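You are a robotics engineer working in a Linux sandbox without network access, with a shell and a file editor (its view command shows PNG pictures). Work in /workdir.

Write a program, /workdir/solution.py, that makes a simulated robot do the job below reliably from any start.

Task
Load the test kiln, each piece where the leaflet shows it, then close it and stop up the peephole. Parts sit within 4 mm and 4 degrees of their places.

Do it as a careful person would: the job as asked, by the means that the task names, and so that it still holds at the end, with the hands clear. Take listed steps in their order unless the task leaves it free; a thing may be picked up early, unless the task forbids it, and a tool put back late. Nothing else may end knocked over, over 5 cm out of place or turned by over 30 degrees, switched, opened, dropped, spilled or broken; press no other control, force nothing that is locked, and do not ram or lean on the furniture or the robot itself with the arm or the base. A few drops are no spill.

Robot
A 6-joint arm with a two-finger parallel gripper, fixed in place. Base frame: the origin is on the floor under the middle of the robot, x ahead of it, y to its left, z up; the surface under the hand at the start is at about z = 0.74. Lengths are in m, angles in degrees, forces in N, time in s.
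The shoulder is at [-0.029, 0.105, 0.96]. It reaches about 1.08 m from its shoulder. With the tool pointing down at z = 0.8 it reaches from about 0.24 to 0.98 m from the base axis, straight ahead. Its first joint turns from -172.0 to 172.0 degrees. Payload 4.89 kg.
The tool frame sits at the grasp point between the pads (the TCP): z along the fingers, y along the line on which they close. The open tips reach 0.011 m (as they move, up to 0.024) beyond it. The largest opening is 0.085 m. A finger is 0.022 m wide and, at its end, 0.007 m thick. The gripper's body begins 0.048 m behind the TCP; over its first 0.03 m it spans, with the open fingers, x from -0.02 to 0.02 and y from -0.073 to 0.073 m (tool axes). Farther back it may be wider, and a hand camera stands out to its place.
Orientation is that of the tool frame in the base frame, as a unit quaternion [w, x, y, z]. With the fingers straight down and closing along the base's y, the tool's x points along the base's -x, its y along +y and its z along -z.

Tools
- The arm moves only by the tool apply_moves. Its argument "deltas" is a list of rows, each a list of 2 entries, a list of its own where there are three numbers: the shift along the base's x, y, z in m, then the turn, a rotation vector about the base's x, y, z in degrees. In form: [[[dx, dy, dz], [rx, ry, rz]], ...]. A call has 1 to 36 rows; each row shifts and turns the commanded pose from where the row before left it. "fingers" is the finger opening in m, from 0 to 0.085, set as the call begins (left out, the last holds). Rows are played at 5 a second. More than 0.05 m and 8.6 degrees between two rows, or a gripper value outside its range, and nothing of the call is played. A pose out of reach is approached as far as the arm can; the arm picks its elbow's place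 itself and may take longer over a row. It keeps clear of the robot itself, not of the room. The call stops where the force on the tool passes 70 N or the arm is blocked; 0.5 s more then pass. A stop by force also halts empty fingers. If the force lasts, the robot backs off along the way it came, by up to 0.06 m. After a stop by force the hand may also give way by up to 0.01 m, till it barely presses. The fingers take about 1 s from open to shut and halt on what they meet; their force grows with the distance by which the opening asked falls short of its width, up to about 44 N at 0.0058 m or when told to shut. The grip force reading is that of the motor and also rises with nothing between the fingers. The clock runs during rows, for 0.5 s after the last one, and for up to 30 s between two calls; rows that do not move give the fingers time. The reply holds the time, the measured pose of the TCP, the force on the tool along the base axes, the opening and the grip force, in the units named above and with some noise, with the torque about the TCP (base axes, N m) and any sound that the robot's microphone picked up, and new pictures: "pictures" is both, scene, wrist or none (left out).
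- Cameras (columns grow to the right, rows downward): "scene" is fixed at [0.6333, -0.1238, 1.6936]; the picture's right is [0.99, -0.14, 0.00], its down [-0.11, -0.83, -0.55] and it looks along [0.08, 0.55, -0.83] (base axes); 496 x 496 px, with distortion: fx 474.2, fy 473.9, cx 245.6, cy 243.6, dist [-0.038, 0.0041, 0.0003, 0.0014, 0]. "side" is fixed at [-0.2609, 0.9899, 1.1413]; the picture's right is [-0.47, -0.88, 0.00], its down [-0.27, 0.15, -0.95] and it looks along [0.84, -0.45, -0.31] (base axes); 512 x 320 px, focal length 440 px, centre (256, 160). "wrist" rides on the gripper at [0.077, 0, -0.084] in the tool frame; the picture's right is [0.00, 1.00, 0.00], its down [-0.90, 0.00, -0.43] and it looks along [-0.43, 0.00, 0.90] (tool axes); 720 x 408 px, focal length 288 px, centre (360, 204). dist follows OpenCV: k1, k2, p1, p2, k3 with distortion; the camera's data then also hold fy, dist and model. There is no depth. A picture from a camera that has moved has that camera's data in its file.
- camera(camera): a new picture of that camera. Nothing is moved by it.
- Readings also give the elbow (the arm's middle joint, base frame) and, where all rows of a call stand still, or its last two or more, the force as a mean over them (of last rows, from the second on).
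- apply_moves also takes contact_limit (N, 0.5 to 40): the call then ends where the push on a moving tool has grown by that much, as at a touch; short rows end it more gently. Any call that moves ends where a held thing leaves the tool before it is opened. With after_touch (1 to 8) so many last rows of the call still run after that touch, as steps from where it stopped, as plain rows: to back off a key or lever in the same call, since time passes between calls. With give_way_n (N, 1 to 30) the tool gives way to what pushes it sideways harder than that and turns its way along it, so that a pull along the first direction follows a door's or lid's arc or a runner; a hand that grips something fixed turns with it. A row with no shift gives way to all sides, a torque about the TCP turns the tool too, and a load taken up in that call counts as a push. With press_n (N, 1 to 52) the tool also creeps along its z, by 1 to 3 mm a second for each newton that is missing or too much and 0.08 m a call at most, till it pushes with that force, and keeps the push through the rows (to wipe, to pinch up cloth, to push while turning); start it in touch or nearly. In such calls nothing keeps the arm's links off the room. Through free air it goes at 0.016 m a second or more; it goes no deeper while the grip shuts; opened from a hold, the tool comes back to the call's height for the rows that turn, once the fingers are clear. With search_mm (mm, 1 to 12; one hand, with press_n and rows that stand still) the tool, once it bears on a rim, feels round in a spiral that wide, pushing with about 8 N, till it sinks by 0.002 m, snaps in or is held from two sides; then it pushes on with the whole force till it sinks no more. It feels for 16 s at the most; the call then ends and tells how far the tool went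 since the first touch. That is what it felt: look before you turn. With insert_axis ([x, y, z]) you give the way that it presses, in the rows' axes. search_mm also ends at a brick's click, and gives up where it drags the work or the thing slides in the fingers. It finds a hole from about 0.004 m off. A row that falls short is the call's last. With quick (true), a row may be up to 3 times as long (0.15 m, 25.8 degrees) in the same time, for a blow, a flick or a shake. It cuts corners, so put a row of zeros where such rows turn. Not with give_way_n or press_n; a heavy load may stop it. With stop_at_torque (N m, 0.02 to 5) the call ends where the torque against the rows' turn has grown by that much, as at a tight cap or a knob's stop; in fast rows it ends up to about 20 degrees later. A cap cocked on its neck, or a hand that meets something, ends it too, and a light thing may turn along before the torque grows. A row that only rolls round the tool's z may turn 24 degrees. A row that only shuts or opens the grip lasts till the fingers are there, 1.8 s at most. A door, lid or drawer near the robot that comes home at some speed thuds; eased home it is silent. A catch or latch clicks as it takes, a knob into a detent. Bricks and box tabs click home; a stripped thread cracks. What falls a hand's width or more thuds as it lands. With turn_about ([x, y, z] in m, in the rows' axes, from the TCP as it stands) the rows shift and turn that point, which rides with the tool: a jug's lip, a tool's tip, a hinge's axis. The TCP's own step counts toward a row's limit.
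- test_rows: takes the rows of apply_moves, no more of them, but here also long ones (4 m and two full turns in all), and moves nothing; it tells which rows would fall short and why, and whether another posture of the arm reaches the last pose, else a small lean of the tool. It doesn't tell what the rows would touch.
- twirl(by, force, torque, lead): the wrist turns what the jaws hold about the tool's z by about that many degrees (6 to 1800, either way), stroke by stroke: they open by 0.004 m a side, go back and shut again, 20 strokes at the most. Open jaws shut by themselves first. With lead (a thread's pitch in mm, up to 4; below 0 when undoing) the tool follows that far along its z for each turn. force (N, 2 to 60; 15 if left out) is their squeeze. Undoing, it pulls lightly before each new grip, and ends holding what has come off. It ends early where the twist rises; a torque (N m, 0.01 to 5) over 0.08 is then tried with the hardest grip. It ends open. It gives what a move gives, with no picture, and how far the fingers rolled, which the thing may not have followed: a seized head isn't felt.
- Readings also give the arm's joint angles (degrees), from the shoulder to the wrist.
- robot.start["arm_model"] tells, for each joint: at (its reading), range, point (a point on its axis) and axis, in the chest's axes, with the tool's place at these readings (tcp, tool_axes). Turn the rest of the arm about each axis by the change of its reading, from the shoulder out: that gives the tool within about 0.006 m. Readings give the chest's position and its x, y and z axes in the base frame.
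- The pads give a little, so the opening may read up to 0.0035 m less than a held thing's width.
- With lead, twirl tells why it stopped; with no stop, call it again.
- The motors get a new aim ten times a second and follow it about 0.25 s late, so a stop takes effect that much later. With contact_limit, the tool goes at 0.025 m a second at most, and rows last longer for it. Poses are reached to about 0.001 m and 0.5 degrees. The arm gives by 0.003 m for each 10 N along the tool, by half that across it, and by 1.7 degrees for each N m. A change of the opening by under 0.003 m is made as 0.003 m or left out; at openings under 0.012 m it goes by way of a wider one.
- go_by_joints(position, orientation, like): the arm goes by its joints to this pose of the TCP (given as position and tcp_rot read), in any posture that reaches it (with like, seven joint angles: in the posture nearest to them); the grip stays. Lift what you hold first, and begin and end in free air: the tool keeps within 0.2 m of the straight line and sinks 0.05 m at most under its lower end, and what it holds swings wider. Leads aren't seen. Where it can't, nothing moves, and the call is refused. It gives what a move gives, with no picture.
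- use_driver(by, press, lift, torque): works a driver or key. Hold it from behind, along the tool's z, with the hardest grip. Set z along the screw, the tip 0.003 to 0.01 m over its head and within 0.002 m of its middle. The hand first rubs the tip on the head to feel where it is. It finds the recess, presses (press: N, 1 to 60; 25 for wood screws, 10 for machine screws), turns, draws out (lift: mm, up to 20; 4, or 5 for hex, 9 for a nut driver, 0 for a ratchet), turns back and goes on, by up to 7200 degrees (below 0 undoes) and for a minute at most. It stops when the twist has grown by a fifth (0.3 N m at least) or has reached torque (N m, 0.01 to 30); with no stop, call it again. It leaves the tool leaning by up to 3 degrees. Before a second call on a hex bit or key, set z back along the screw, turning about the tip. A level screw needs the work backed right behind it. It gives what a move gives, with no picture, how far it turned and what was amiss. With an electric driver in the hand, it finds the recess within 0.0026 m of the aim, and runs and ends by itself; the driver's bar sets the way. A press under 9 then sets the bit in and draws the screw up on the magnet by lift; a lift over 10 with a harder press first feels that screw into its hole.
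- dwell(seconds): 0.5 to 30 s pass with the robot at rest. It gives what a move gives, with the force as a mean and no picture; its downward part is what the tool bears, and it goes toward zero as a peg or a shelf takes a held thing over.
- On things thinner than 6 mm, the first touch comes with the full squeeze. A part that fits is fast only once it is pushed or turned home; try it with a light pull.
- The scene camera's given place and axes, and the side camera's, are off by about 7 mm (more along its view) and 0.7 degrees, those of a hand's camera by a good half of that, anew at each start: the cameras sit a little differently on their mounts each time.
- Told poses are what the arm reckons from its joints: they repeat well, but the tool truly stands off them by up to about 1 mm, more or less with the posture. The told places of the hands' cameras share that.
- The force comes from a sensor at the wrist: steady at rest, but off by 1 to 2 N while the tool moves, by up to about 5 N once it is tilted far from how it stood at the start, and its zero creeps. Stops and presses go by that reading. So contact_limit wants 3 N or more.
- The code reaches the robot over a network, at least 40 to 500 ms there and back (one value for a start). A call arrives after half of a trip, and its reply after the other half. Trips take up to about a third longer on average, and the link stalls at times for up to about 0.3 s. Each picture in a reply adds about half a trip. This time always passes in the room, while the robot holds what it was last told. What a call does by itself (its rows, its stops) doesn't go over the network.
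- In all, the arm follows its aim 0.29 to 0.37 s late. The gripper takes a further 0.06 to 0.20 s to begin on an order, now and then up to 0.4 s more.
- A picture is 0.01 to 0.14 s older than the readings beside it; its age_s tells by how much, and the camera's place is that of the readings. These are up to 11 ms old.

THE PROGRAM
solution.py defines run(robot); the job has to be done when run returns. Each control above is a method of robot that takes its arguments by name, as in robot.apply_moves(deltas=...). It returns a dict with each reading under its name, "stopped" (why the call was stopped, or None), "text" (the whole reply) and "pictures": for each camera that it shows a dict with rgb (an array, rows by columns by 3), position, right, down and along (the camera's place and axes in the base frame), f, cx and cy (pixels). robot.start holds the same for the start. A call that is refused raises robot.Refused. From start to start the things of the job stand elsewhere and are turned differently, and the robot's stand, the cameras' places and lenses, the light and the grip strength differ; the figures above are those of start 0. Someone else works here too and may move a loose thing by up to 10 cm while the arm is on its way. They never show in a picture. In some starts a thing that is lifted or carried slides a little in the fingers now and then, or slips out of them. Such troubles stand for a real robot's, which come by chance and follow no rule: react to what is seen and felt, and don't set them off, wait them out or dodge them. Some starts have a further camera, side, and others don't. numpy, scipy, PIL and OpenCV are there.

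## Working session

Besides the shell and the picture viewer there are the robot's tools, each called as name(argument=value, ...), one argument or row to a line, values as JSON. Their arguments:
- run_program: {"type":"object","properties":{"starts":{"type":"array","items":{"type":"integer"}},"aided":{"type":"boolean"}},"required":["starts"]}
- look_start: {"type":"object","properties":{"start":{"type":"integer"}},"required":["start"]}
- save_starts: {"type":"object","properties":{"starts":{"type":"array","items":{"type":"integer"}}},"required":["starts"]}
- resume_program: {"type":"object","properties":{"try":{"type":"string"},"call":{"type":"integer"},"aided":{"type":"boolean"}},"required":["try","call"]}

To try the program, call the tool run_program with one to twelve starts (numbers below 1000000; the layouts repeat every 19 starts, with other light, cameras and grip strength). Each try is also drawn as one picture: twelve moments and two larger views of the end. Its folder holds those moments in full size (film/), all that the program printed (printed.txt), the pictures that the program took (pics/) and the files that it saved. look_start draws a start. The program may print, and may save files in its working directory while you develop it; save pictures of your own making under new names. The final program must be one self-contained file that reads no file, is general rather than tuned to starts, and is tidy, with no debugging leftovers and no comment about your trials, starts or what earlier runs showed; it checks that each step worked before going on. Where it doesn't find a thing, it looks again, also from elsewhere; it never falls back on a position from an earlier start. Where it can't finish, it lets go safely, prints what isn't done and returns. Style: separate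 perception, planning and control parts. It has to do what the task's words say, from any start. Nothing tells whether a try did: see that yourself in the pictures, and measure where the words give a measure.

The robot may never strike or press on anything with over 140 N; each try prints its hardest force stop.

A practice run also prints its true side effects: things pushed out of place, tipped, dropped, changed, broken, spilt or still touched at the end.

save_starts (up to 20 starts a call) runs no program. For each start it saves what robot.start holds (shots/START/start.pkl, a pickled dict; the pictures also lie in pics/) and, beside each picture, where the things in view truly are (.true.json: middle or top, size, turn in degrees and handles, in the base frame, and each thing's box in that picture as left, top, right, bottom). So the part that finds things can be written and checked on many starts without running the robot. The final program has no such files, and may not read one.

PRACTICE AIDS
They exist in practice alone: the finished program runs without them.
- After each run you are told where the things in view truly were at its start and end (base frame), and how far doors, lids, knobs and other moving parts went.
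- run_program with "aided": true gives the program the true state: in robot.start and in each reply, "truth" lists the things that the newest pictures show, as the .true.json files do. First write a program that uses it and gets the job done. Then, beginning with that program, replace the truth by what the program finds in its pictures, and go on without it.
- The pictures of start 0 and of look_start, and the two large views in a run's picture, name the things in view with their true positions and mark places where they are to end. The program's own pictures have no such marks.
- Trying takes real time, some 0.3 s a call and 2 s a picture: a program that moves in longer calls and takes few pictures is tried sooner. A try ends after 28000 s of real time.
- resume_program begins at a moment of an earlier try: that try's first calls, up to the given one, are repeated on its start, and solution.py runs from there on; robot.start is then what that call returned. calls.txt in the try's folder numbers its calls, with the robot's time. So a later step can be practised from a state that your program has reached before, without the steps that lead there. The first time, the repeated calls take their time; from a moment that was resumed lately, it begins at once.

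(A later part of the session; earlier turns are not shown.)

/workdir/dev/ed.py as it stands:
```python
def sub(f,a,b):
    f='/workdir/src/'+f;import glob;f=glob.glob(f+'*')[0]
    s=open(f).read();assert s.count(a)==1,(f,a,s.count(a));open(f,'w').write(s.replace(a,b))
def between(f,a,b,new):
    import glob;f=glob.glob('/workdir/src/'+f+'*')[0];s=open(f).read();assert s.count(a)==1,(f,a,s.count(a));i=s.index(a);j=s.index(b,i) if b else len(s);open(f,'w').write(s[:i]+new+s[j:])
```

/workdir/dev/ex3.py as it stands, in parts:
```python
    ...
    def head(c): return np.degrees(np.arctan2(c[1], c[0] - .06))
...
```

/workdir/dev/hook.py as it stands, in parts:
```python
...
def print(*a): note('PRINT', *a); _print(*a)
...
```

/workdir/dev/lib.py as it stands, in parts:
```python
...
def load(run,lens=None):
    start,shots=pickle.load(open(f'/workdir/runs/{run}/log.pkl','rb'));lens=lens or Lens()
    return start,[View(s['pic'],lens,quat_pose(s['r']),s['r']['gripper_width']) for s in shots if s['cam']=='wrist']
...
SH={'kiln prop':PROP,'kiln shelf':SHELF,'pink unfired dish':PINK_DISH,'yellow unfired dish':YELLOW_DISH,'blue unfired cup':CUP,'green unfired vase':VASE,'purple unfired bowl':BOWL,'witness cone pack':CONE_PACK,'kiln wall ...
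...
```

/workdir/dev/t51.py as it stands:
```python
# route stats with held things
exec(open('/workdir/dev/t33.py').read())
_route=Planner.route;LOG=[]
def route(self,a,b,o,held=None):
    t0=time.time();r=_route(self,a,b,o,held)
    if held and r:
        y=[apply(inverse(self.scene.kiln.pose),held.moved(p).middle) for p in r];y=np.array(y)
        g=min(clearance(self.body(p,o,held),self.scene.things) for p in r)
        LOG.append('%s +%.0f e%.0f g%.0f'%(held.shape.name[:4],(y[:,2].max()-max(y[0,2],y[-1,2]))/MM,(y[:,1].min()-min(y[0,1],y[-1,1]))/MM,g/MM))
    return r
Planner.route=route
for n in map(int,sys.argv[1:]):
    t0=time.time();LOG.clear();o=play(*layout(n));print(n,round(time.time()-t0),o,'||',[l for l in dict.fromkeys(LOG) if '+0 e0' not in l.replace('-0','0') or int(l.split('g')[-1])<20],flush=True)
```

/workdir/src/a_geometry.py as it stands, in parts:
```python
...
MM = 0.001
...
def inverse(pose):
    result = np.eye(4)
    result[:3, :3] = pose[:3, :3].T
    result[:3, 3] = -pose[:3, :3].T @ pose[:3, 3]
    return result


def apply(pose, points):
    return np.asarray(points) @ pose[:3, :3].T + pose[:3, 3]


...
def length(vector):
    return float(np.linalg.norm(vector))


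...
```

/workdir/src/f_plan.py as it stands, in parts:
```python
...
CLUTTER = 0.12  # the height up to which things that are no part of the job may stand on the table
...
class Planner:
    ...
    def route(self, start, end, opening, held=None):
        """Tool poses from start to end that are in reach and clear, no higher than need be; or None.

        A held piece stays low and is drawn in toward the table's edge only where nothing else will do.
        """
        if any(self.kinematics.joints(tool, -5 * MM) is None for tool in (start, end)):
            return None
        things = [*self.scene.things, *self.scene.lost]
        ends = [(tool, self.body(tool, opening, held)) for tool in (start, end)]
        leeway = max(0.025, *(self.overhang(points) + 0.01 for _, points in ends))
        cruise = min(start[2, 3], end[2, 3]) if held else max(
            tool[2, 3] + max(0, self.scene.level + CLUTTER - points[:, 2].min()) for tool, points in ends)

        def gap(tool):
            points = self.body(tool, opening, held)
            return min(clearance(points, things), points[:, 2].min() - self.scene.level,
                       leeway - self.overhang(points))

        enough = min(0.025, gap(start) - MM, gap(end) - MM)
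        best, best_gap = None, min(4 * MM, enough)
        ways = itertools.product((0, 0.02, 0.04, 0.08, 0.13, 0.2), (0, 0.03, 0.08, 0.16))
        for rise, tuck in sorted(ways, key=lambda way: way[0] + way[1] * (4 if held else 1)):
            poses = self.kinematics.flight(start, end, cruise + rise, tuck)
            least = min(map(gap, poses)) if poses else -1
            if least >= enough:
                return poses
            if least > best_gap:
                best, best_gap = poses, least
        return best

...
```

```bash
cd /workdir && cat > dev/shoves.py <<'E'
exec(open('/workdir/dev/lib.py').read())
import os
for d in sorted(sum((glob.glob(f'/workdir/runs/{b}_start*') for b in sys.argv[1:]),[])):
    L=pickle.load(open(d+'/log.pkl','rb'));sc=[n[4] for n in L['notes'] if n[4]]
    K=inverse(sc[0][0][1]);last={};holding=False;lasthold=-99
    grips={m for m,_,t,_,_ in L['notes'] if t.startswith('grip')}
    for n,name,kw,r in L['calls']:
        if n in grips: lasthold=n
        for t in r.get('truth') or []:
            if t['name'] not in SH: continue
            c=np.array(t['centre']);P=last.setdefault(t['name'],[]);two='prop' in t['name'] or 'shelf' in t['name']
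            near=[i for i,(p,_) in enumerate(P) if length(c-p)<.004]
            if near: P[near[0]]=(c,n);continue
            if len(P)<1+two: P.append((c,n));continue
            i=min(range(len(P)),key=lambda i:length(P[i][0]-c));p,m=P[i];P[i]=(c,n)
            if abs(c[2]-p[2])<.003 and length(c-np.array(r['position']))>.03 and r['finger_force']<5 and n-lasthold>13 and m>lasthold+8:
                print(os.path.basename(d),t['name'],'calls',m,n,(apply(K,p)/MM).round(),'->',(apply(K,c)/MM).round(),'d',round(length(c-p)/MM),'tcp',(apply(K,r['position'])/MM).round())
E
python dev/shoves.py 027 029 031
```

```text
027_start100 kiln prop calls 92 93 [  1. -50.  62.] -> [-1. 50. 62.] d 100 tcp [  7. -10. 272.]
027_start100 kiln prop calls 93 93 [-1. 50. 62.] -> [  1. -50.  62.] d 100 tcp [  7. -10. 272.]
027_start100 kiln prop calls 93 94 [  1. -50.  62.] -> [-1. 50. 62.] d 100 tcp [  7. -10. 272.]
027_start100 kiln prop calls 94 94 [-1. 50. 62.] -> [  1. -50.  62.] d 100 tcp [  7. -10. 272.]
027_start100 kiln prop calls 94 95 [  1. -50.  62.] -> [-1. 50. 62.] d 100 tcp [  6. -44. 198.]
027_start100 kiln prop calls 95 95 [-1. 50. 62.] -> [  1. -50.  62.] d 100 tcp [  6. -44. 198.]
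027_start100 kiln prop calls 95 96 [  1. -50.  62.] -> [-1. 50. 62.] d 100 tcp [  6. -44. 198.]
027_start100 kiln prop calls 96 96 [-1. 50. 62.] -> [  1. -50.  62.] d 100 tcp [  6. -44. 198.]
027_start100 kiln prop calls 96 97 [  1. -50.  62.] -> [-1. 50. 62.] d 100 tcp [ -9. -44. 198.]
027_start100 kiln prop calls 97 97 [-1. 50. 62.] -> [  1. -50.  62.] d 100 tcp [ -9. -44. 198.]
027_start100 kiln prop calls 97 98 [  1. -50.  62.] -> [-1. 50. 62.] d 100 tcp [ -9. -44. 198.]
027_start100 kiln prop calls 98 98 [-1. 50. 62.] -> [  1. -50.  62.] d 100 tcp [ -9. -44. 198.]
027_start100 kiln prop calls 98 99 [  1. -50.  62.] -> [-1. 50. 62.] d 100 tcp [ -1. -82. 195.]
027_start100 kiln prop calls 99 99 [-1. 50. 62.] -> [  1. -50.  62.] d 100 tcp [ -1. -82. 195.]
027_start100 kiln prop calls 99 100 [  1. -50.  62.] -> [-1. 50. 62.] d 100 tcp [ -1. -82. 194.]
027_start100 kiln prop calls 100 100 [-1. 50. 62.] -> [  1. -50.  62.] d 100 tcp [ -1. -82. 194.]
027_start100 kiln prop calls 100 101 [  1. -50.  62.] -> [-1. 50. 62.] d 100 tcp [-156. -139.   92.]
027_start100 kiln prop calls 101 101 [-1. 50. 62.] -> [  1. -50.  62.] d 100 tcp [-156. -139.   92.]
027_start100 kiln prop calls 101 102 [  1. -50.  62.] -> [-1. 50. 62.] d 100 tcp [-156. -139.   92.]
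027_start100 kiln prop calls 102 102 [-1. 50. 62.] -> [  1. -50.  62.] d 100 tcp [-156. -139.   92.]
027_start100 kiln prop calls 102 103 [  1. -50.  62.] -> [-1. 50. 62.] d 100 tcp [-157. -138.   92.]
027_start100 kiln prop calls 103 103 [-1. 50. 62.] -> [  1. -50.  62.] d 100 tcp [-157. -138.   92.]
027_start100 kiln prop calls 103 104 [  1. -50.  62.] -> [-1. 50. 62.] d 100 tcp [-157. -138.   27.]
027_start100 kiln prop calls 104 104 [-1. 50. 62.] -> [  1. -50.  62.] d 100 tcp [-157. -138.   27.]
027_start100 kiln prop calls 104 105 [  1. -50.  62.] -> [-1. 50. 62.] d 100 tcp [-157. -138.   22.]
027_start100 kiln prop calls 105 105 [-1. 50. 62.] -> [  1. -50.  62.] d 100 tcp [-157. -138.   22.]
027_start100 kiln prop calls 119 120 [  1. -50.  62.] -> [-1. 50. 62.] d 100 tcp [-246. -132.   94.]
027_start100 kiln prop calls 120 120 [-1. 50. 62.] -> [  1. -50.  62.] d 100 tcp [-246. -132.   94.]
027_start100 kiln prop calls 120 121 [  1. -50.  62.] -> [-1. 50. 62.] d 100 tcp [-247. -131.   28.]
027_start100 kiln prop calls 121 121 [-1. 50. 62.] -> [  1. -50.  62.] d 100 tcp [-247. -131.   28.]
027_start100 kiln prop calls 121 122 [  1. -50.  62.] -> [-1. 50. 62.] d 100 tcp [-246. -132.   24.]
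027_start100 kiln prop calls 122 122 [-1. 50. 62.] -> [  1. -50.  62.] d 100 tcp [-246. -132.   24.]
027_start100 kiln prop calls 136 137 [  1. -50.  62.] -> [-1. 50. 62.] d 100 tcp [ -12. -151.  101.]
027_start100 kiln shelf calls 136 137 [-35.  -1.  85.] -> [35.  1. 85.] d 70 tcp [ -12. -151.  101.]
027_start100 kiln prop calls 137 137 [-1. 50. 62.] -> [  1. -50.  62.] d 100 tcp [ -12. -151.  101.]
027_start100 kiln shelf calls 137 137 [35.  1. 85.] -> [-35.  -1.  85.] d 70 tcp [ -12. -151.  101.]
027_start100 kiln prop calls 137 138 [  1. -50.  62.] -> [-1. 50. 62.] d 100 tcp [ -12. -151.   35.]
027_start100 kiln shelf calls 137 138 [-35.  -1.  85.] -> [35.  1. 85.] d 70 tcp [ -12. -151.   35.]
027_start100 kiln prop calls 138 138 [-1. 50. 62.] -> [  1. -50.  62.] d 100 tcp [ -12. -151.   35.]
027_start100 kiln shelf calls 138 138 [35.  1. 85.] -> [-35.  -1.  85.] d 70 tcp [ -12. -151.   35.]
027_start100 kiln prop calls 138 139 [  1. -50.  62.] -> [-1. 50. 62.] d 100 tcp [ -12. -151.   31.]
027_start100 kiln shelf calls 138 139 [-35.  -1.  85.] -> [35.  1. 85.] d 70 tcp [ -12. -151.   31.]
027_start100 kiln prop calls 139 139 [-1. 50. 62.] -> [  1. -50.  62.] d 100 tcp [ -12. -151.   31.]
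027_start100 kiln shelf calls 139 139 [35.  1. 85.] -> [-35.  -1.  85.] d 70 tcp [ -12. -151.   31.]
027_start100 kiln prop calls 153 154 [  1. -50.  62.] -> [-1. 50. 62.] d 100 tcp [ 476. -176.  105.]
027_start100 kiln shelf calls 153 154 [-35.  -1.  85.] -> [35.  1. 85.] d 70 tcp [ 476. -176.  105.]
027_start100 kiln prop calls 154 154 [-1. 50. 62.] -> [  1. -50.  62.] d 100 tcp [ 476. -176.  105.]
027_start100 kiln shelf calls 154 154 [35.  1. 85.] -> [-35.  -1.  85.] d 70 tcp [ 476. -176.  105.]
027_start100 kiln prop calls 154 155 [  1. -50.  62.] -> [-1. 50. 62.] d 100 tcp [ 476. -176.   39.]
027_start100 kiln shelf calls 154 155 [-35.  -1.  85.] -> [35.  1. 85.] d 70 tcp [ 476. -176.   39.]
027_start100 kiln prop calls 155 155 [-1. 50. 62.] -> [  1. -50.  62.] d 100 tcp [ 476. -176.   39.]
027_start100 kiln shelf calls 155 155 [35.  1. 85.] -> [-35.  -1.  85.] d 70 tcp [ 476. -176.   39.]
027_start100 kiln prop calls 155 156 [  1. -50.  62.] -> [-1. 50. 62.] d 100 tcp [ 476. -176.   35.]
027_start100 kiln shelf calls 155 156 [-35.  -1.  85.] -> [35.  1. 85.] d 70 tcp [ 476. -176.   35.]
027_start100 kiln prop calls 156 156 [-1. 50. 62.] -> [  1. -50.  62.] d 100 tcp [ 476. -176.   35.]
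027_start100 kiln shelf calls 156 156 [35.  1. 85.] -> [-35.  -1.  85.] d 70 tcp [ 476. -176.   35.]
027_start100 kiln prop calls 170 171 [  1. -50.  62.] -> [-1. 50. 62.] d 100 tcp [ 186. -130.   94.]
027_start100 kiln shelf calls 170 171 [-35.  -1.  85.] -> [35.  1. 85.] d 70 tcp [ 186. -130.   94.]
027_start100 kiln prop calls 171 171 [-1. 50. 62.] -> [  1. -50.  62.] d 100 tcp [ 186. -130.   94.]
027_start100 kiln shelf calls 171 171 [35.  1. 85.] -> [-35.  -1.  85.] d 70 tcp [ 186. -130.   94.]
027_start100 kiln prop calls 171 172 [  1. -50.  62.] -> [-1. 50. 62.] d 100 tcp [ 186. -131.   29.]
027_start100 kiln shelf calls 171 172 [-35.  -1.  85.] -> [35.  1. 85.] d 70 tcp [ 186. -131.   29.]
027_start100 kiln prop calls 172 172 [-1. 50. 62.] -> [  1. -50.  62.] d 100 tcp [ 186. -131.   29.]
027_start100 kiln shelf calls 172 172 [35.  1. 85.] -> [-35.  -1.  85.] d 70 tcp [ 186. -131.   29.]
027_start100 kiln prop calls 172 173 [  1. -50.  62.] -> [-1. 50. 62.] d 100 tcp [ 186. -131.   25.]
027_start100 kiln shelf calls 172 173 [-35.  -1.  85.] -> [35.  1. 85.] d 70 tcp [ 186. -131.   25.]
027_start100 kiln prop calls 173 173 [-1. 50. 62.] -> [  1. -50.  62.] d 100 tcp [ 186. -131.   25.]
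027_start100 kiln shelf calls 173 173 [35.  1. 85.] -> [-35.  -1.  85.] d 70 tcp [ 186. -131.   25.]
027_start100 kiln prop calls 187 188 [  1. -50.  62.] -> [-1. 50. 62.] d 100 tcp [ 306. -113.  102.]
027_start100 kiln shelf calls 187 188 [-35.  -1.  85.] -> [35.  1. 85.] d 70 tcp [ 306. -113.  102.]
027_start100 kiln prop calls 188 188 [-1. 50. 62.] -> [  1. -50.  62.] d 100 tcp [ 306. -113.  102.]
027_start100 kiln shelf calls 188 188 [35.  1. 85.] -> [-35.  -1.  85.] d 70 tcp [ 306. -113.  102.]
027_start100 kiln prop calls 188 189 [  1. -50.  62.] -> [-1. 50. 62.] d 100 tcp [ 306. -113.   37.]
027_start100 kiln shelf calls 188 189 [-35.  -1.  85.] -> [35.  1. 85.] d 70 tcp [ 306. -113.   37.]
027_start100 kiln prop calls 189 189 [-1. 50. 62.] -> [  1. -50.  62.] d 100 tcp [ 306. -113.   37.]
027_start100 kiln shelf calls 189 189 [35.  1. 85.] -> [-35.  -1.  85.] d 70 tcp [ 306. -113.   37.]
027_start100 kiln prop calls 189 190 [  1. -50.  62.] -> [-1. 50. 62.] d 100 tcp [ 306. -113.   32.]
027_start100 kiln shelf calls 189 190 [-35.  -1.  85.] -> [35.  1. 85.] d 70 tcp [ 306. -113.   32.]
027_start100 kiln prop calls 190 190 [-1. 50. 62.] -> [  1. -50.  62.] d 100 tcp [ 306. -113.   32.]
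027_start100 kiln shelf calls 190 190 [35.  1. 85.] -> [-35.  -1.  85.] d 70 tcp [ 306. -113.   32.]
027_start100 kiln prop calls 204 205 [  1. -50.  62.] -> [-1. 50. 62.] d 100 tcp [  7. -10. 272.]
027_start100 kiln shelf calls 204 205 [-35.  -1.  85.] -> [35.  1. 85.] d 70 tcp [  7. -10. 272.]
027_start100 kiln prop calls 205 205 [-1. 50. 62.] -> [  1. -50.  62.] d 100 tcp [  7. -10. 272.]
027_start100 kiln shelf calls 205 205 [35.  1. 85.] -> [-35.  -1.  85.] d 70 tcp [  7. -10. 272.]
027_start100 kiln prop calls 205 206 [  1. -50.  62.] -> [-1. 50. 62.] d 100 tcp [  7. -10. 272.]
027_start100 kiln shelf calls 205 206 [-35.  -1.  85.] -> [35.  1. 85.] d 70 tcp [  7. -10. 272.]
027_start100 kiln prop calls 206 206 [-1. 50. 62.] -> [  1. -50.  62.] d 100 tcp [  7. -10. 272.]
027_start100 kiln shelf calls 206 206 [35.  1. 85.] -> [-35.  -1.  85.] d 70 tcp [  7. -10. 272.]
027_start100 kiln prop calls 206 207 [  1. -50.  62.] -> [-1. 50. 62.] d 100 tcp [-469.   80.  170.]
027_start100 kiln shelf calls 206 207 [-35.  -1.  85.] -> [35.  1. 85.] d 70 tcp [-469.   80.  170.]
027_start100 kiln prop calls 207 207 [-1. 50. 62.] -> [  1. -50.  62.] d 100 tcp [-469.   80.  170.]
027_start100 kiln shelf calls 207 207 [35.  1. 85.] -> [-35.  -1.  85.] d 70 tcp [-469.   80.  170.]
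027_start100 kiln prop calls 207 208 [  1. -50.  62.] -> [-1. 50. 62.] d 100 tcp [-469.   80.  170.]
027_start100 kiln shelf calls 207 208 [-35.  -1.  85.] -> [35.  1. 85.] d 70 tcp [-469.   80.  170.]
027_start100 kiln prop calls 208 208 [-1. 50. 62.] -> [  1. -50.  62.] d 100 tcp [-469.   80.  170.]
027_start100 kiln shelf calls 208 208 [35.  1. 85.] -> [-35.  -1.  85.] d 70 tcp [-469.   80.  170.]
027_start100 kiln prop calls 208 209 [  1. -50.  62.] -> [-1. 50. 62.] d 100 tcp [-469.   80.  170.]
027_start100 kiln shelf calls 208 209 [-35.  -1.  85.] -> [35.  1. 85.] d 70 tcp [-469.   80.  170.]
027_start100 kiln prop calls 209 209 [-1. 50. 62.] -> [  1. -50.  62.] d 100 tcp [-469.   80.  170.]
027_start100 kiln shelf calls 209 209 [35.  1. 85.] -> [-35.  -1.  85.] d 70 tcp [-469.   80.  170.]
027_start100 kiln prop calls 209 210 [  1. -50.  62.] -> [-1. 50. 62.] d 100 tcp [-470.   80.  105.]
027_start100 kiln shelf calls 209 210 [-35.  -1.  85.] -> [35.  1. 85.] d 70 tcp [-470.   80.  105.]
027_start100 kiln prop calls 210 210 [-1. 50. 62.] -> [  1. -50.  62.] d 100 tcp [-470.   80.  105.]
027_start100 kiln shelf calls 210 210 [35.  1. 85.] -> [-35.  -1.  85.] d 70 tcp [-470.   80.  105.]
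027_start100 kiln prop calls 210 211 [  1. -50.  62.] -> [-1. 50. 62.] d 100 tcp [-470.   80.  101.]
027_start100 kiln shelf calls 210 211 [-35.  -1.  85.] -> [35.  1. 85.] d 70 tcp [-470.   80.  101.]
027_start100 kiln prop calls 211 211 [-1. 50. 62.] -> [  1. -50.  62.] d 100 tcp [-470.   80.  101.]
027_start100 kiln shelf calls 211 211 [35.  1. 85.] -> [-35.  -1.  85.] d 70 tcp [-470.   80.  101.]
027_start100 kiln prop calls 225 226 [  1. -50.  62.] -> [-1. 50. 62.] d 100 tcp [ -3.  84. 252.]
027_start100 kiln shelf calls 225 226 [-35.  -1.  85.] -> [35.  1. 85.] d 70 tcp [ -3.  84. 252.]
027_start100 kiln prop calls 226 226 [-1. 50. 62.] -> [  1. -50.  62.] d 100 tcp [ -3.  84. 252.]
027_start100 kiln shelf calls 226 226 [35.  1. 85.] -> [-35.  -1.  85.] d 70 tcp [ -3.  84. 252.]
027_start100 kiln prop calls 226 227 [  1. -50.  62.] -> [-1. 50. 62.] d 100 tcp [ -7. -10. 272.]
027_start100 kiln shelf calls 226 227 [-35.  -1.  85.] -> [35.  1. 85.] d 70 tcp [ -7. -10. 272.]
027_start100 kiln prop calls 227 227 [-1. 50. 62.] -> [  1. -50.  62.] d 100 tcp [ -7. -10. 272.]
027_start100 kiln shelf calls 227 227 [35.  1. 85.] -> [-35.  -1.  85.] d 70 tcp [ -7. -10. 272.]
027_start100 kiln prop calls 227 228 [  1. -50.  62.] -> [-1. 50. 62.] d 100 tcp [ -7. -10. 272.]
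027_start100 kiln shelf calls 227 228 [-35.  -1.  85.] -> [35.  1. 85.] d 70 tcp [ -7. -10. 272.]
027_start100 kiln prop calls 228 228 [-1. 50. 62.] -> [  1. -50.  62.] d 100 tcp [ -7. -10. 272.]
027_start100 kiln shelf calls 228 228 [35.  1. 85.] -> [-35.  -1.  85.] d 70 tcp [ -7. -10. 272.]
027_start100 kiln prop calls 228 229 [  1. -50.  62.] -> [-1. 50. 62.] d 100 tcp [  7.  -9. 271.]
027_start100 kiln shelf calls 228 229 [-35.  -1.  85.] -> [35.  1. 85.] d 70 tcp [  7.  -9. 271.]
027_start100 kiln prop calls 229 229 [-1. 50. 62.] -> [  1. -50.  62.] d 100 tcp [  7.  -9. 271.]
027_start100 kiln shelf calls 229 229 [35.  1. 85.] -> [-35.  -1.  85.] d 70 tcp [  7.  -9. 271.]
027_start100 kiln prop calls 229 230 [  1. -50.  62.] -> [-1. 50. 62.] d 100 tcp [  7.  -9. 272.]
027_start100 kiln shelf calls 229 230 [-35.  -1.  85.] -> [35.  1. 85.] d 70 tcp [  7.  -9. 272.]
027_start100 kiln prop calls 230 230 [-1. 50. 62.] -> [  1. -50.  62.] d 100 tcp [  7.  -9. 272.]
027_start100 kiln shelf calls 230 230 [35.  1. 85.] -> [-35.  -1.  85.] d 70 tcp [  7.  -9. 272.]
027_start100 kiln prop calls 230 231 [  1. -50.  62.] -> [-1. 50. 62.] d 100 tcp [334.  53. 124.]
027_start100 kiln shelf calls 230 231 [-35.  -1.  85.] -> [35.  1. 85.] d 70 tcp [334.  53. 124.]
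027_start100 kiln prop calls 231 231 [-1. 50. 62.] -> [  1. -50.  62.] d 100 tcp [334.  53. 124.]
027_start100 kiln shelf calls 231 231 [35.  1. 85.] -> [-35.  -1.  85.] d 70 tcp [334.  53. 124.]
027_start100 kiln prop calls 231 232 [  1. -50.  62.] -> [-1. 50. 62.] d 100 tcp [334.  53. 124.]
027_start100 kiln shelf calls 231 232 [-35.  -1.  85.] -> [35.  1. 85.] d 70 tcp [334.  53. 124.]
027_start100 kiln prop calls 232 232 [-1. 50. 62.] -> [  1. -50.  62.] d 100 tcp [334.  53. 124.]
027_start100 kiln shelf calls 232 232 [35.  1. 85.] -> [-35.  -1.  85.] d 70 tcp [334.  53. 124.]
027_start100 kiln prop calls 232 233 [  1. -50.  62.] -> [-1. 50. 62.] d 100 tcp [334.  53. 124.]
027_start100 kiln shelf calls 232 233 [-35.  -1.  85.] -> [35.  1. 85.] d 70 tcp [334.  53. 124.]
027_start100 kiln prop calls 233 233 [-1. 50. 62.] -> [  1. -50.  62.] d 100 tcp [334.  53. 124.]
027_start100 kiln shelf calls 233 233 [35.  1. 85.] -> [-35.  -1.  85.] d 70 tcp [334.  53. 124.]
027_start100 kiln prop calls 233 234 [  1. -50.  62.] -> [-1. 50. 62.] d 100 tcp [333.  53.  57.]
027_start100 kiln shelf calls 233 234 [-35.  -1.  85.] -> [35.  1. 85.] d 70 tcp [333.  53.  57.]
027_start100 kiln prop calls 234 234 [-1. 50. 62.] -> [  1. -50.  62.] d 100 tcp [333.  53.  57.]
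027_start100 kiln shelf calls 234 234 [35.  1. 85.] -> [-35.  -1.  85.] d 70 tcp [333.  53.  57.]
027_start100 kiln prop calls 234 235 [  1. -50.  62.] -> [-1. 50. 62.] d 100 tcp [333.  53.  54.]
027_start100 kiln shelf calls 234 235 [-35.  -1.  85.] -> [35.  1. 85.] d 70 tcp [333.  53.  54.]
027_start100 kiln prop calls 235 235 [-1. 50. 62.] -> [  1. -50.  62.] d 100 tcp [333.  53.  54.]
027_start100 kiln shelf calls 235 235 [35.  1. 85.] -> [-35.  -1.  85.] d 70 tcp [333.  53.  54.]
027_start100 kiln prop calls 249 250 [  1. -50.  62.] -> [-1. 50. 62.] d 100 tcp [ 124. -167.   97.]
027_start100 kiln shelf calls 249 250 [-35.  -1.  85.] -> [35.  1. 85.] d 70 tcp [ 124. -167.   97.]
027_start100 kiln prop calls 250 250 [-1. 50. 62.] -> [  1. -50.  62.] d 100 tcp [ 124. -167.   97.]
< truncated lines 152-9231 >
...t220 kiln shelf calls 587 588 [34. -1. 84.] -> [-36.  -0.  84.] d 70 tcp [  7.  -9. 272.]
031_start220 kiln prop calls 588 588 [ -0. -51.  61.] -> [-1. 50. 61.] d 101 tcp [  7.  -9. 272.]
031_start220 kiln shelf calls 588 588 [-36.  -0.  84.] -> [34. -1. 84.] d 70 tcp [  7.  -9. 272.]
031_start220 kiln prop calls 588 589 [-1. 50. 61.] -> [ -0. -51.  61.] d 101 tcp [  7. -10. 272.]
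031_start220 kiln shelf calls 588 589 [34. -1. 84.] -> [-36.  -0.  84.] d 70 tcp [  7. -10. 272.]
031_start220 kiln prop calls 589 589 [ -0. -51.  61.] -> [-1. 50. 61.] d 101 tcp [  7. -10. 272.]
031_start220 kiln shelf calls 589 589 [-36.  -0.  84.] -> [34. -1. 84.] d 70 tcp [  7. -10. 272.]
031_start220 kiln prop calls 589 590 [-1. 50. 61.] -> [ -0. -51.  61.] d 101 tcp [115. -31. 211.]
031_start220 kiln shelf calls 589 590 [34. -1. 84.] -> [-36.  -0.  84.] d 70 tcp [115. -31. 211.]
031_start220 kiln prop calls 590 590 [ -0. -51.  61.] -> [-1. 50. 61.] d 101 tcp [115. -31. 211.]
031_start220 kiln shelf calls 590 590 [-36.  -0.  84.] -> [34. -1. 84.] d 70 tcp [115. -31. 211.]
031_start220 kiln prop calls 590 591 [-1. 50. 61.] -> [ -0. -51.  61.] d 101 tcp [115. -31. 211.]
031_start220 kiln shelf calls 590 591 [34. -1. 84.] -> [-36.  -0.  84.] d 70 tcp [115. -31. 211.]
031_start220 kiln prop calls 591 591 [ -0. -51.  61.] -> [-1. 50. 61.] d 101 tcp [115. -31. 211.]
031_start220 kiln shelf calls 591 591 [-36.  -0.  84.] -> [34. -1. 84.] d 70 tcp [115. -31. 211.]
031_start220 kiln prop calls 591 592 [-1. 50. 61.] -> [ -0. -51.  61.] d 101 tcp [-115.  -32.  212.]
031_start220 kiln shelf calls 591 592 [34. -1. 84.] -> [-36.  -0.  84.] d 70 tcp [-115.  -32.  212.]
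031_start220 kiln prop calls 592 592 [ -0. -51.  61.] -> [-1. 50. 61.] d 101 tcp [-115.  -32.  212.]
031_start220 kiln shelf calls 592 592 [-36.  -0.  84.] -> [34. -1. 84.] d 70 tcp [-115.  -32.  212.]
031_start220 kiln prop calls 592 593 [-1. 50. 61.] -> [ -0. -51.  61.] d 101 tcp [-115.  -32.  212.]
031_start220 kiln shelf calls 592 593 [34. -1. 84.] -> [-36.  -0.  84.] d 70 tcp [-115.  -32.  212.]
031_start220 kiln prop calls 593 593 [ -0. -51.  61.] -> [-1. 50. 61.] d 101 tcp [-115.  -32.  212.]
031_start220 kiln shelf calls 593 593 [-36.  -0.  84.] -> [34. -1. 84.] d 70 tcp [-115.  -32.  212.]
031_start220 kiln prop calls 593 594 [-1. 50. 61.] -> [ -0. -51.  61.] d 101 tcp [-358.   46.  171.]
031_start220 kiln shelf calls 593 594 [34. -1. 84.] -> [-36.  -0.  84.] d 70 tcp [-358.   46.  171.]
031_start220 kiln prop calls 594 594 [ -0. -51.  61.] -> [-1. 50. 61.] d 101 tcp [-358.   46.  171.]
031_start220 kiln shelf calls 594 594 [-36.  -0.  84.] -> [34. -1. 84.] d 70 tcp [-358.   46.  171.]
031_start220 kiln prop calls 594 595 [-1. 50. 61.] -> [ -0. -51.  61.] d 101 tcp [-358.   46.  171.]
031_start220 kiln shelf calls 594 595 [34. -1. 84.] -> [-36.  -0.  84.] d 70 tcp [-358.   46.  171.]
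031_start220 kiln prop calls 595 595 [ -0. -51.  61.] -> [-1. 50. 61.] d 101 tcp [-358.   46.  171.]
031_start220 kiln shelf calls 595 595 [-36.  -0.  84.] -> [34. -1. 84.] d 70 tcp [-358.   46.  171.]
031_start220 kiln prop calls 595 596 [-1. 50. 61.] -> [ -0. -51.  61.] d 101 tcp [-358.   46.  171.]
031_start220 kiln shelf calls 595 596 [34. -1. 84.] -> [-36.  -0.  84.] d 70 tcp [-358.   46.  171.]
031_start220 kiln prop calls 596 596 [ -0. -51.  61.] -> [-1. 50. 61.] d 101 tcp [-358.   46.  171.]
031_start220 kiln shelf calls 596 596 [-36.  -0.  84.] -> [34. -1. 84.] d 70 tcp [-358.   46.  171.]
031_start220 kiln prop calls 596 597 [-1. 50. 61.] -> [ -0. -51.  61.] d 101 tcp [-358.   46.  106.]
031_start220 kiln shelf calls 596 597 [34. -1. 84.] -> [-36.  -0.  84.] d 70 tcp [-358.   46.  106.]
031_start220 kiln prop calls 597 597 [ -0. -51.  61.] -> [-1. 50. 61.] d 101 tcp [-358.   46.  106.]
031_start220 kiln shelf calls 597 597 [-36.  -0.  84.] -> [34. -1. 84.] d 70 tcp [-358.   46.  106.]
031_start220 kiln prop calls 597 598 [-1. 50. 61.] -> [ -0. -51.  61.] d 101 tcp [-358.   46.  102.]
031_start220 kiln shelf calls 597 598 [34. -1. 84.] -> [-36.  -0.  84.] d 70 tcp [-358.   46.  102.]
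031_start220 kiln prop calls 598 598 [ -0. -51.  61.] -> [-1. 50. 61.] d 101 tcp [-358.   46.  102.]
031_start220 kiln shelf calls 598 598 [-36.  -0.  84.] -> [34. -1. 84.] d 70 tcp [-358.   46.  102.]
031_start220 kiln prop calls 612 613 [-1. 50. 61.] -> [ -0. -51.  61.] d 101 tcp [  1.  84. 260.]
031_start220 kiln shelf calls 612 613 [34. -1. 84.] -> [-36.  -0.  84.] d 70 tcp [  1.  84. 260.]
031_start220 kiln prop calls 613 613 [ -0. -51.  61.] -> [-1. 50. 61.] d 101 tcp [  1.  84. 260.]
031_start220 kiln shelf calls 613 613 [-36.  -0.  84.] -> [34. -1. 84.] d 70 tcp [  1.  84. 260.]
031_start220 kiln prop calls 613 614 [-1. 50. 61.] -> [ -0. -51.  61.] d 101 tcp [  1.  84. 260.]
031_start220 kiln shelf calls 613 614 [34. -1. 84.] -> [-36.  -0.  84.] d 70 tcp [  1.  84. 260.]
031_start220 kiln prop calls 614 614 [ -0. -51.  61.] -> [-1. 50. 61.] d 101 tcp [  1.  84. 260.]
031_start220 kiln shelf calls 614 614 [-36.  -0.  84.] -> [34. -1. 84.] d 70 tcp [  1.  84. 260.]
031_start220 kiln prop calls 614 615 [-1. 50. 61.] -> [ -0. -51.  61.] d 101 tcp [ -7. -10. 272.]
031_start220 kiln shelf calls 614 615 [34. -1. 84.] -> [-36.  -0.  84.] d 70 tcp [ -7. -10. 272.]
031_start220 kiln prop calls 615 615 [ -0. -51.  61.] -> [-1. 50. 61.] d 101 tcp [ -7. -10. 272.]
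031_start220 kiln shelf calls 615 615 [-36.  -0.  84.] -> [34. -1. 84.] d 70 tcp [ -7. -10. 272.]
031_start220 kiln prop calls 615 616 [-1. 50. 61.] -> [ -0. -51.  61.] d 101 tcp [ -7. -10. 272.]
031_start220 kiln shelf calls 615 616 [34. -1. 84.] -> [-36.  -0.  84.] d 70 tcp [ -7. -10. 272.]
031_start220 kiln prop calls 616 616 [ -0. -51.  61.] -> [-1. 50. 61.] d 101 tcp [ -7. -10. 272.]
031_start220 kiln shelf calls 616 616 [-36.  -0.  84.] -> [34. -1. 84.] d 70 tcp [ -7. -10. 272.]
031_start220 kiln prop calls 616 617 [-1. 50. 61.] -> [ -0. -51.  61.] d 101 tcp [  7. -10. 272.]
031_start220 kiln shelf calls 616 617 [34. -1. 84.] -> [-36.  -0.  84.] d 70 tcp [  7. -10. 272.]
031_start220 kiln prop calls 617 617 [ -0. -51.  61.] -> [-1. 50. 61.] d 101 tcp [  7. -10. 272.]
031_start220 kiln shelf calls 617 617 [-36.  -0.  84.] -> [34. -1. 84.] d 70 tcp [  7. -10. 272.]
031_start220 kiln prop calls 617 618 [-1. 50. 61.] -> [ -0. -51.  61.] d 101 tcp [  7. -10. 272.]
031_start220 kiln shelf calls 617 618 [34. -1. 84.] -> [-36.  -0.  84.] d 70 tcp [  7. -10. 272.]
031_start220 kiln prop calls 618 618 [ -0. -51.  61.] -> [-1. 50. 61.] d 101 tcp [  7. -10. 272.]
031_start220 kiln shelf calls 618 618 [-36.  -0.  84.] -> [34. -1. 84.] d 70 tcp [  7. -10. 272.]
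031_start220 kiln prop calls 618 619 [-1. 50. 61.] -> [ -0. -51.  61.] d 101 tcp [296.  52. 124.]
031_start220 kiln shelf calls 618 619 [34. -1. 84.] -> [-36.  -0.  84.] d 70 tcp [296.  52. 124.]
031_start220 kiln prop calls 619 619 [ -0. -51.  61.] -> [-1. 50. 61.] d 101 tcp [296.  52. 124.]
031_start220 kiln shelf calls 619 619 [-36.  -0.  84.] -> [34. -1. 84.] d 70 tcp [296.  52. 124.]
031_start220 kiln prop calls 619 620 [-1. 50. 61.] -> [ -0. -51.  61.] d 101 tcp [296.  52. 124.]
031_start220 kiln shelf calls 619 620 [34. -1. 84.] -> [-36.  -0.  84.] d 70 tcp [296.  52. 124.]
031_start220 kiln prop calls 620 620 [ -0. -51.  61.] -> [-1. 50. 61.] d 101 tcp [296.  52. 124.]
031_start220 kiln shelf calls 620 620 [-36.  -0.  84.] -> [34. -1. 84.] d 70 tcp [296.  52. 124.]
031_start220 kiln prop calls 620 621 [-1. 50. 61.] -> [ -0. -51.  61.] d 101 tcp [295.  52. 124.]
031_start220 kiln shelf calls 620 621 [34. -1. 84.] -> [-36.  -0.  84.] d 70 tcp [295.  52. 124.]
031_start220 kiln prop calls 621 621 [ -0. -51.  61.] -> [-1. 50. 61.] d 101 tcp [295.  52. 124.]
031_start220 kiln shelf calls 621 621 [-36.  -0.  84.] -> [34. -1. 84.] d 70 tcp [295.  52. 124.]
031_start220 kiln prop calls 621 622 [-1. 50. 61.] -> [ -0. -51.  61.] d 101 tcp [295.  53.  57.]
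031_start220 kiln shelf calls 621 622 [34. -1. 84.] -> [-36.  -0.  84.] d 70 tcp [295.  53.  57.]
031_start220 kiln prop calls 622 622 [ -0. -51.  61.] -> [-1. 50. 61.] d 101 tcp [295.  53.  57.]
031_start220 kiln shelf calls 622 622 [-36.  -0.  84.] -> [34. -1. 84.] d 70 tcp [295.  53.  57.]
031_start220 kiln prop calls 622 623 [-1. 50. 61.] -> [ -0. -51.  61.] d 101 tcp [295.  53.  54.]
031_start220 kiln shelf calls 622 623 [34. -1. 84.] -> [-36.  -0.  84.] d 70 tcp [295.  53.  54.]
031_start220 kiln prop calls 623 623 [ -0. -51.  61.] -> [-1. 50. 61.] d 101 tcp [295.  53.  54.]
031_start220 kiln shelf calls 623 623 [-36.  -0.  84.] -> [34. -1. 84.] d 70 tcp [295.  53.  54.]
031_start220 kiln prop calls 637 638 [-1. 50. 61.] -> [ -0. -51.  61.] d 101 tcp [ 360. -125.   98.]
031_start220 kiln shelf calls 637 638 [34. -1. 84.] -> [-36.  -0.  84.] d 70 tcp [ 360. -125.   98.]
031_start220 kiln prop calls 638 638 [ -0. -51.  61.] -> [-1. 50. 61.] d 101 tcp [ 360. -125.   98.]
031_start220 kiln shelf calls 638 638 [-36.  -0.  84.] -> [34. -1. 84.] d 70 tcp [ 360. -125.   98.]
031_start220 kiln prop calls 638 639 [-1. 50. 61.] -> [ -0. -51.  61.] d 101 tcp [ 360. -125.   32.]
031_start220 kiln shelf calls 638 639 [34. -1. 84.] -> [-36.  -0.  84.] d 70 tcp [ 360. -125.   32.]
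031_start220 kiln prop calls 639 639 [ -0. -51.  61.] -> [-1. 50. 61.] d 101 tcp [ 360. -125.   32.]
031_start220 kiln shelf calls 639 639 [-36.  -0.  84.] -> [34. -1. 84.] d 70 tcp [ 360. -125.   32.]
031_start220 kiln prop calls 639 640 [-1. 50. 61.] -> [ -0. -51.  61.] d 101 tcp [ 360. -125.   27.]
031_start220 kiln shelf calls 639 640 [34. -1. 84.] -> [-36.  -0.  84.] d 70 tcp [ 360. -125.   27.]
031_start220 kiln prop calls 640 640 [ -0. -51.  61.] -> [-1. 50. 61.] d 101 tcp [ 360. -125.   27.]
031_start220 kiln shelf calls 640 640 [-36.  -0.  84.] -> [34. -1. 84.] d 70 tcp [ 360. -125.   27.]
031_start220 kiln prop calls 655 656 [-1. 50. 61.] -> [ -0. -51.  61.] d 101 tcp [  35. -115.  125.]
031_start220 kiln shelf calls 655 656 [34. -1. 84.] -> [-36.  -0.  84.] d 70 tcp [  35. -115.  125.]
031_start220 kiln prop calls 656 656 [ -0. -51.  61.] -> [-1. 50. 61.] d 101 tcp [  35. -115.  125.]
031_start220 kiln shelf calls 656 656 [-36.  -0.  84.] -> [34. -1. 84.] d 70 tcp [  35. -115.  125.]
031_start220 kiln prop calls 656 657 [-1. 50. 61.] -> [ -0. -51.  61.] d 101 tcp [  35. -160.  124.]
031_start220 kiln shelf calls 656 657 [34. -1. 84.] -> [-36.  -0.  84.] d 70 tcp [  35. -160.  124.]
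031_start220 kiln prop calls 657 657 [ -0. -51.  61.] -> [-1. 50. 61.] d 101 tcp [  35. -160.  124.]
031_start220 kiln shelf calls 657 657 [-36.  -0.  84.] -> [34. -1. 84.] d 70 tcp [  35. -160.  124.]
031_start220 kiln prop calls 657 658 [-1. 50. 61.] -> [ -0. -51.  61.] d 101 tcp [  35. -160.  124.]
031_start220 kiln shelf calls 657 658 [34. -1. 84.] -> [-36.  -0.  84.] d 70 tcp [  35. -160.  124.]
031_start220 kiln prop calls 658 658 [ -0. -51.  61.] -> [-1. 50. 61.] d 101 tcp [  35. -160.  124.]
031_start220 kiln shelf calls 658 658 [-36.  -0.  84.] -> [34. -1. 84.] d 70 tcp [  35. -160.  124.]
031_start220 kiln prop calls 658 659 [-1. 50. 61.] -> [ -0. -51.  61.] d 101 tcp [ 56. -91. 215.]
031_start220 kiln shelf calls 658 659 [34. -1. 84.] -> [-36.  -0.  84.] d 70 tcp [ 56. -91. 215.]
031_start220 kiln prop calls 659 659 [ -0. -51.  61.] -> [-1. 50. 61.] d 101 tcp [ 56. -91. 215.]
031_start220 kiln shelf calls 659 659 [-36.  -0.  84.] -> [34. -1. 84.] d 70 tcp [ 56. -91. 215.]
031_start220 kiln prop calls 659 660 [-1. 50. 61.] -> [ -0. -51.  61.] d 101 tcp [ 56. -91. 215.]
031_start220 kiln shelf calls 659 660 [34. -1. 84.] -> [-36.  -0.  84.] d 70 tcp [ 56. -91. 215.]
031_start220 kiln prop calls 660 660 [ -0. -51.  61.] -> [-1. 50. 61.] d 101 tcp [ 56. -91. 215.]
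031_start220 kiln shelf calls 660 660 [-36.  -0.  84.] -> [34. -1. 84.] d 70 tcp [ 56. -91. 215.]
031_start220 kiln prop calls 660 661 [-1. 50. 61.] -> [ -0. -51.  61.] d 101 tcp [ 16. -82. 214.]
031_start220 kiln shelf calls 660 661 [34. -1. 84.] -> [-36.  -0.  84.] d 70 tcp [ 16. -82. 214.]
031_start220 kiln prop calls 661 661 [ -0. -51.  61.] -> [-1. 50. 61.] d 101 tcp [ 16. -82. 214.]
031_start220 kiln shelf calls 661 661 [-36.  -0.  84.] -> [34. -1. 84.] d 70 tcp [ 16. -82. 214.]
031_start220 kiln prop calls 661 662 [-1. 50. 61.] -> [ -0. -51.  61.] d 101 tcp [ 16. -82. 214.]
031_start220 kiln shelf calls 661 662 [34. -1. 84.] -> [-36.  -0.  84.] d 70 tcp [ 16. -82. 214.]
031_start220 kiln prop calls 662 662 [ -0. -51.  61.] -> [-1. 50. 61.] d 101 tcp [ 16. -82. 214.]
031_start220 kiln shelf calls 662 662 [-36.  -0.  84.] -> [34. -1. 84.] d 70 tcp [ 16. -82. 214.]
031_start220 kiln prop calls 662 663 [-1. 50. 61.] -> [ -0. -51.  61.] d 101 tcp [  35. -106.  217.]
031_start220 kiln shelf calls 662 663 [34. -1. 84.] -> [-36.  -0.  84.] d 70 tcp [  35. -106.  217.]
031_start220 kiln prop calls 663 663 [ -0. -51.  61.] -> [-1. 50. 61.] d 101 tcp [  35. -106.  217.]
031_start220 kiln shelf calls 663 663 [-36.  -0.  84.] -> [34. -1. 84.] d 70 tcp [  35. -106.  217.]
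031_start220 kiln prop calls 663 664 [-1. 50. 61.] -> [ -0. -51.  61.] d 101 tcp [  34. -106.  217.]
031_start220 kiln shelf calls 663 664 [34. -1. 84.] -> [-36.  -0.  84.] d 70 tcp [  34. -106.  217.]
031_start220 kiln prop calls 664 664 [ -0. -51.  61.] -> [-1. 50. 61.] d 101 tcp [  34. -106.  217.]
031_start220 kiln shelf calls 664 664 [-36.  -0.  84.] -> [34. -1. 84.] d 70 tcp [  34. -106.  217.]
031_start220 kiln prop calls 664 665 [-1. 50. 61.] -> [ -0. -51.  61.] d 101 tcp [ -7.  -9. 322.]
031_start220 kiln shelf calls 664 665 [34. -1. 84.] -> [-36.  -0.  84.] d 70 tcp [ -7.  -9. 322.]
031_start220 kiln prop calls 665 665 [ -0. -51.  61.] -> [-1. 50. 61.] d 101 tcp [ -7.  -9. 322.]
031_start220 kiln shelf calls 665 665 [-36.  -0.  84.] -> [34. -1. 84.] d 70 tcp [ -7.  -9. 322.]
031_start220 kiln prop calls 665 666 [-1. 50. 61.] -> [ -0. -51.  61.] d 101 tcp [ -7.  -9. 321.]
031_start220 kiln shelf calls 665 666 [34. -1. 84.] -> [-36.  -0.  84.] d 70 tcp [ -7.  -9. 321.]
031_start220 kiln prop calls 666 666 [ -0. -51.  61.] -> [-1. 50. 61.] d 101 tcp [ -7.  -9. 321.]
031_start220 kiln shelf calls 666 666 [-36.  -0.  84.] -> [34. -1. 84.] d 70 tcp [ -7.  -9. 321.]
031_start220 kiln prop calls 666 667 [-1. 50. 61.] -> [ -0. -51.  61.] d 101 tcp [  7. -10. 322.]
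031_start220 kiln shelf calls 666 667 [34. -1. 84.] -> [-36.  -0.  84.] d 70 tcp [  7. -10. 322.]
031_start220 kiln prop calls 667 667 [ -0. -51.  61.] -> [-1. 50. 61.] d 101 tcp [  7. -10. 322.]
031_start220 kiln shelf calls 667 667 [-36.  -0.  84.] -> [34. -1. 84.] d 70 tcp [  7. -10. 322.]
031_start220 kiln prop calls 667 668 [-1. 50. 61.] -> [ -0. -51.  61.] d 101 tcp [  7. -10. 322.]
031_start220 kiln shelf calls 667 668 [34. -1. 84.] -> [-36.  -0.  84.] d 70 tcp [  7. -10. 322.]
031_start220 kiln prop calls 668 668 [ -0. -51.  61.] -> [-1. 50. 61.] d 101 tcp [  7. -10. 322.]
031_start220 kiln shelf calls 668 668 [-36.  -0.  84.] -> [34. -1. 84.] d 70 tcp [  7. -10. 322.]
```

```bash
cd /workdir && rm dev/shoves.py
cat > /tmp/e1.py <<'E'
exec(open('/workdir/dev/ed.py').read())
sub('f','''        cruise = min(start[2, 3], end[2, 3]) if held else max(
            tool[2, 3] + max(0, self.scene.level + CLUTTER - points[:, 2].min()) for tool, points in ends)
''','''        levels = [tool[2, 3] + max(0, self.scene.level + CLUTTER - points[:, 2].min()) for tool, points in ends]
        cruise = min(levels) if held else max(levels)
''')
E
python /tmp/e1.py; export OMP_NUM_THREADS=1 OPENBLAS_NUM_THREADS=1; (python dev/t51.py 0 1 2 3 4 5 6 7 8 9 > /tmp/a.txt &  python dev/t51.py 10 11 12 13 14 15 16 17 18 > /tmp/b.txt; wait); cat /tmp/a.txt /tmp/b.txt | cut -c1-200 | head -20; cat src/a_geometry.py | grep -A1 "^def \|^class " | grep -v "^--" | cut -c1-130 | head -60
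```

```text
0 23  | wall c8.7 g7.0(4s) || ['pink +7 e0 g43', 'yell +7 e0 g47', 'prop +7 e0 g32', 'prop +7 e0 g39', 'wall +8 e0 g20', 'bung +103 e0 g20']
1 21  | prop c8.1 g3.3(1s) | bung c12.7 g3.0(4s) c3.7 g0.2(1s) || ['pink +7 e0 g34', 'yell +7 e0 g47', 'prop +27 e0 g31', 'prop +11 e0 g22', 'wall +8 e0 g20', 'bung +50 e0 g25', 'bung +103 e0 g20']
2 17  | wall c11.2 g9.0(1s) || ['pink +7 e-0 g36', 'yell +7 e-0 g47', 'prop +27 e-0 g29', 'prop +7 e-0 g47', 'wall +8 e-0 g20', 'bung +103 e-0 g20']
3 27  | wall c12.4 g5.2(8s) c1.9 g0.2(2s) || ['pink +7 e-0 g50', 'yell +7 e-0 g47', 'prop +7 e-0 g47', 'prop +27 e-0 g23', 'wall +48 e-0 g50', 'wall +8 e-0 g20', 'bung +103 e-0 g20']
4 19  || ['pink +7 e-0 g47', 'yell +7 e-0 g47', 'prop +27 e-0 g26', 'prop +27 e-0 g29', 'wall +8 e-0 g20', 'bung +103 e-0 g20']
5 19  || ['pink +7 e-0 g45', 'yell +7 e-0 g45', 'prop +7 e-0 g47', 'prop +7 e-0 g36', 'wall +48 e-0 g20', 'bung +23 e-0 g20']
6 18  | bung c7.4 g2.2(1s) || ['pink +7 e-0 g37', 'yell +7 e-0 g44', 'prop +27 e-0 g28', 'prop +27 e-0 g29', 'wall +8 e-0 g20']
7 21  || ['pink +7 e-0 g50', 'yell +7 e-0 g44', 'prop +7 e-0 g47', 'prop +7 e-0 g34', 'wall +48 e-0 g20', 'bung +103 e-0 g20']
8 22  | wall c11.7 g2.5(5s) c1.7 g0.0(2s) || ['pink +7 e-0 g49', 'yell +7 e-0 g47', 'prop +7 e-0 g47', 'prop +27 e-0 g30', 'wall +50 e-0 g50', 'wall +8 e-28 g20', 'bung +103 e-0 g20']
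9 19  | wall c6.9 g5.2(1s) || ['pink +7 e-0 g43', 'yell +7 e-0 g45', 'prop +27 e-0 g29', 'prop +7 e-0 g47', 'wall +8 e-0 g20', 'bung +103 e-0 g20']
10 21  | prop c7.4 g2.2(2s) || ['pink +7 e-0 g37', 'yell +7 e-0 g47', 'prop +27 e-0 g19', 'prop +7 e-0 g42', 'wall +48 e-0 g20', 'bung +103 e-0 g20']
11 23  | prop c7.3 g1.9(2s) || ['pink +7 e-0 g50', 'yell +7 e-0 g47', 'prop +27 e-0 g18', 'prop +27 e-0 g30', 'wall +8 e-0 g20', 'bung +103 e-0 g20']
12 20  || ['pink +7 e-0 g36', 'yell +7 e-0 g47', 'prop +27 e-0 g29', 'wall +8 e-0 g20', 'bung +103 e-0 g20']
13 19  || ['pink +7 e-0 g32', 'yell +7 e-0 g47', 'prop +27 e-0 g29', 'wall +8 e-0 g20', 'bung +103 e-0 g20']
14 22  | blue c1.3 g0.2 o-6(2s) || ['pink +7 e-0 g48', 'yell +7 e-0 g47', 'prop +7 e-0 g33', 'prop +7 e-0 g38', 'wall +8 e-0 g20', 'bung +103 e-0 g20']
15 18  || ['pink +7 e-0 g45', 'yell +7 e-0 g47', 'prop +27 e-0 g30', 'prop +27 e-0 g29', 'wall +8 e-0 g20', 'bung +103 e-0 g20']
16 23  | wall c11.2 g9.0(1s) | bung c9.5 g0.0(6s) c4.4 g0.2(1s) || ['pink +7 e-0 g42', 'yell +7 e-0 g47', 'prop +7 e-0 g47', 'prop +7 e-0 g30', 'wall +8 e-0 g20', 'bung +49 e-0 g50', 'bung +103 e-0 g2
17 18  || ['pink +7 e-0 g36', 'yell +7 e-0 g44', 'prop +7 e-0 g37', 'prop +7 e-0 g47', 'wall +8 e-0 g20', 'bung +103 e-0 g20']
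18 26  | bung c9.9 g0.2(6s) c4.1 g0.2(1s) || ['pink +7 e-0 g50', 'yell +7 e-0 g36', 'prop +27 e-0 g29', 'prop +27 e-0 g28', 'wall +8 e-0 g20', 'bung +49 e-0 g50', 'bung +103 e-0 g20']
def shift(vector):
    """The pose that only shifts."""
def turn(vector, about=(0.0, 0.0, 0.0)):
    """The pose that turns by a rotation vector about a point."""
def standing_at(x, y, z, yaw):
    return shift((x, y, z)) @ turn(yaw * Z)
def inverse(pose):
    result = np.eye(4)
def apply(pose, points):
    return np.asarray(points) @ pose[:3, :3].T + pose[:3, 3]
def turn_between(start, end):
    """The rotation vector, in base axes, that takes one orientation to another."""
def is_near(first, second, distance, angle):
    return length(first[:3, 3] - second[:3, 3]) < distance and length(turn_between(first, second)) < angle
def blend(start, end, share):
    """The pose part way along the straight move from start to end."""
def length(vector):
    return float(np.linalg.norm(vector))
def unit(vectors):
    return vectors / (np.linalg.norm(vectors, axis=-1, keepdims=True) + 1e-12)
def bearing(vector):
    return float(np.degrees(np.arctan2(vector[1], vector[0])))
def angle_between(first, second):
    return float(np.degrees(np.arccos(np.clip(unit(first) @ unit(second), -1, 1))))
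def wrap(angle, period=360):
    """The angle nearest to zero that differs from this one by whole periods."""
def level_grid(half_x, half_y, cell, z=0.0):
    """Points on a level, in rows along x."""
def box(x, y, z, top=None):
    """Corners of a box from three (low, high) spans in mm; `top` narrows its upper face."""
def span(size, middle=0.0):
    return middle - size / 2, middle + size / 2
def lathe(profile, sides=36):
    """Corners of a round body about z from (radius, height) pairs in mm."""
def circle(radius, x, y, z):
    return lathe([(radius, z)]) + MM * np.array([x, y, 0])
def rectangle(x, y, z):
    return box(x, y, (z, z))[[0, 1, 3, 2]]
def along_segment(start, end, spacing):
    count = max(1, round(length(end - start) / spacing))
class Solid:
    """A convex body."""
```

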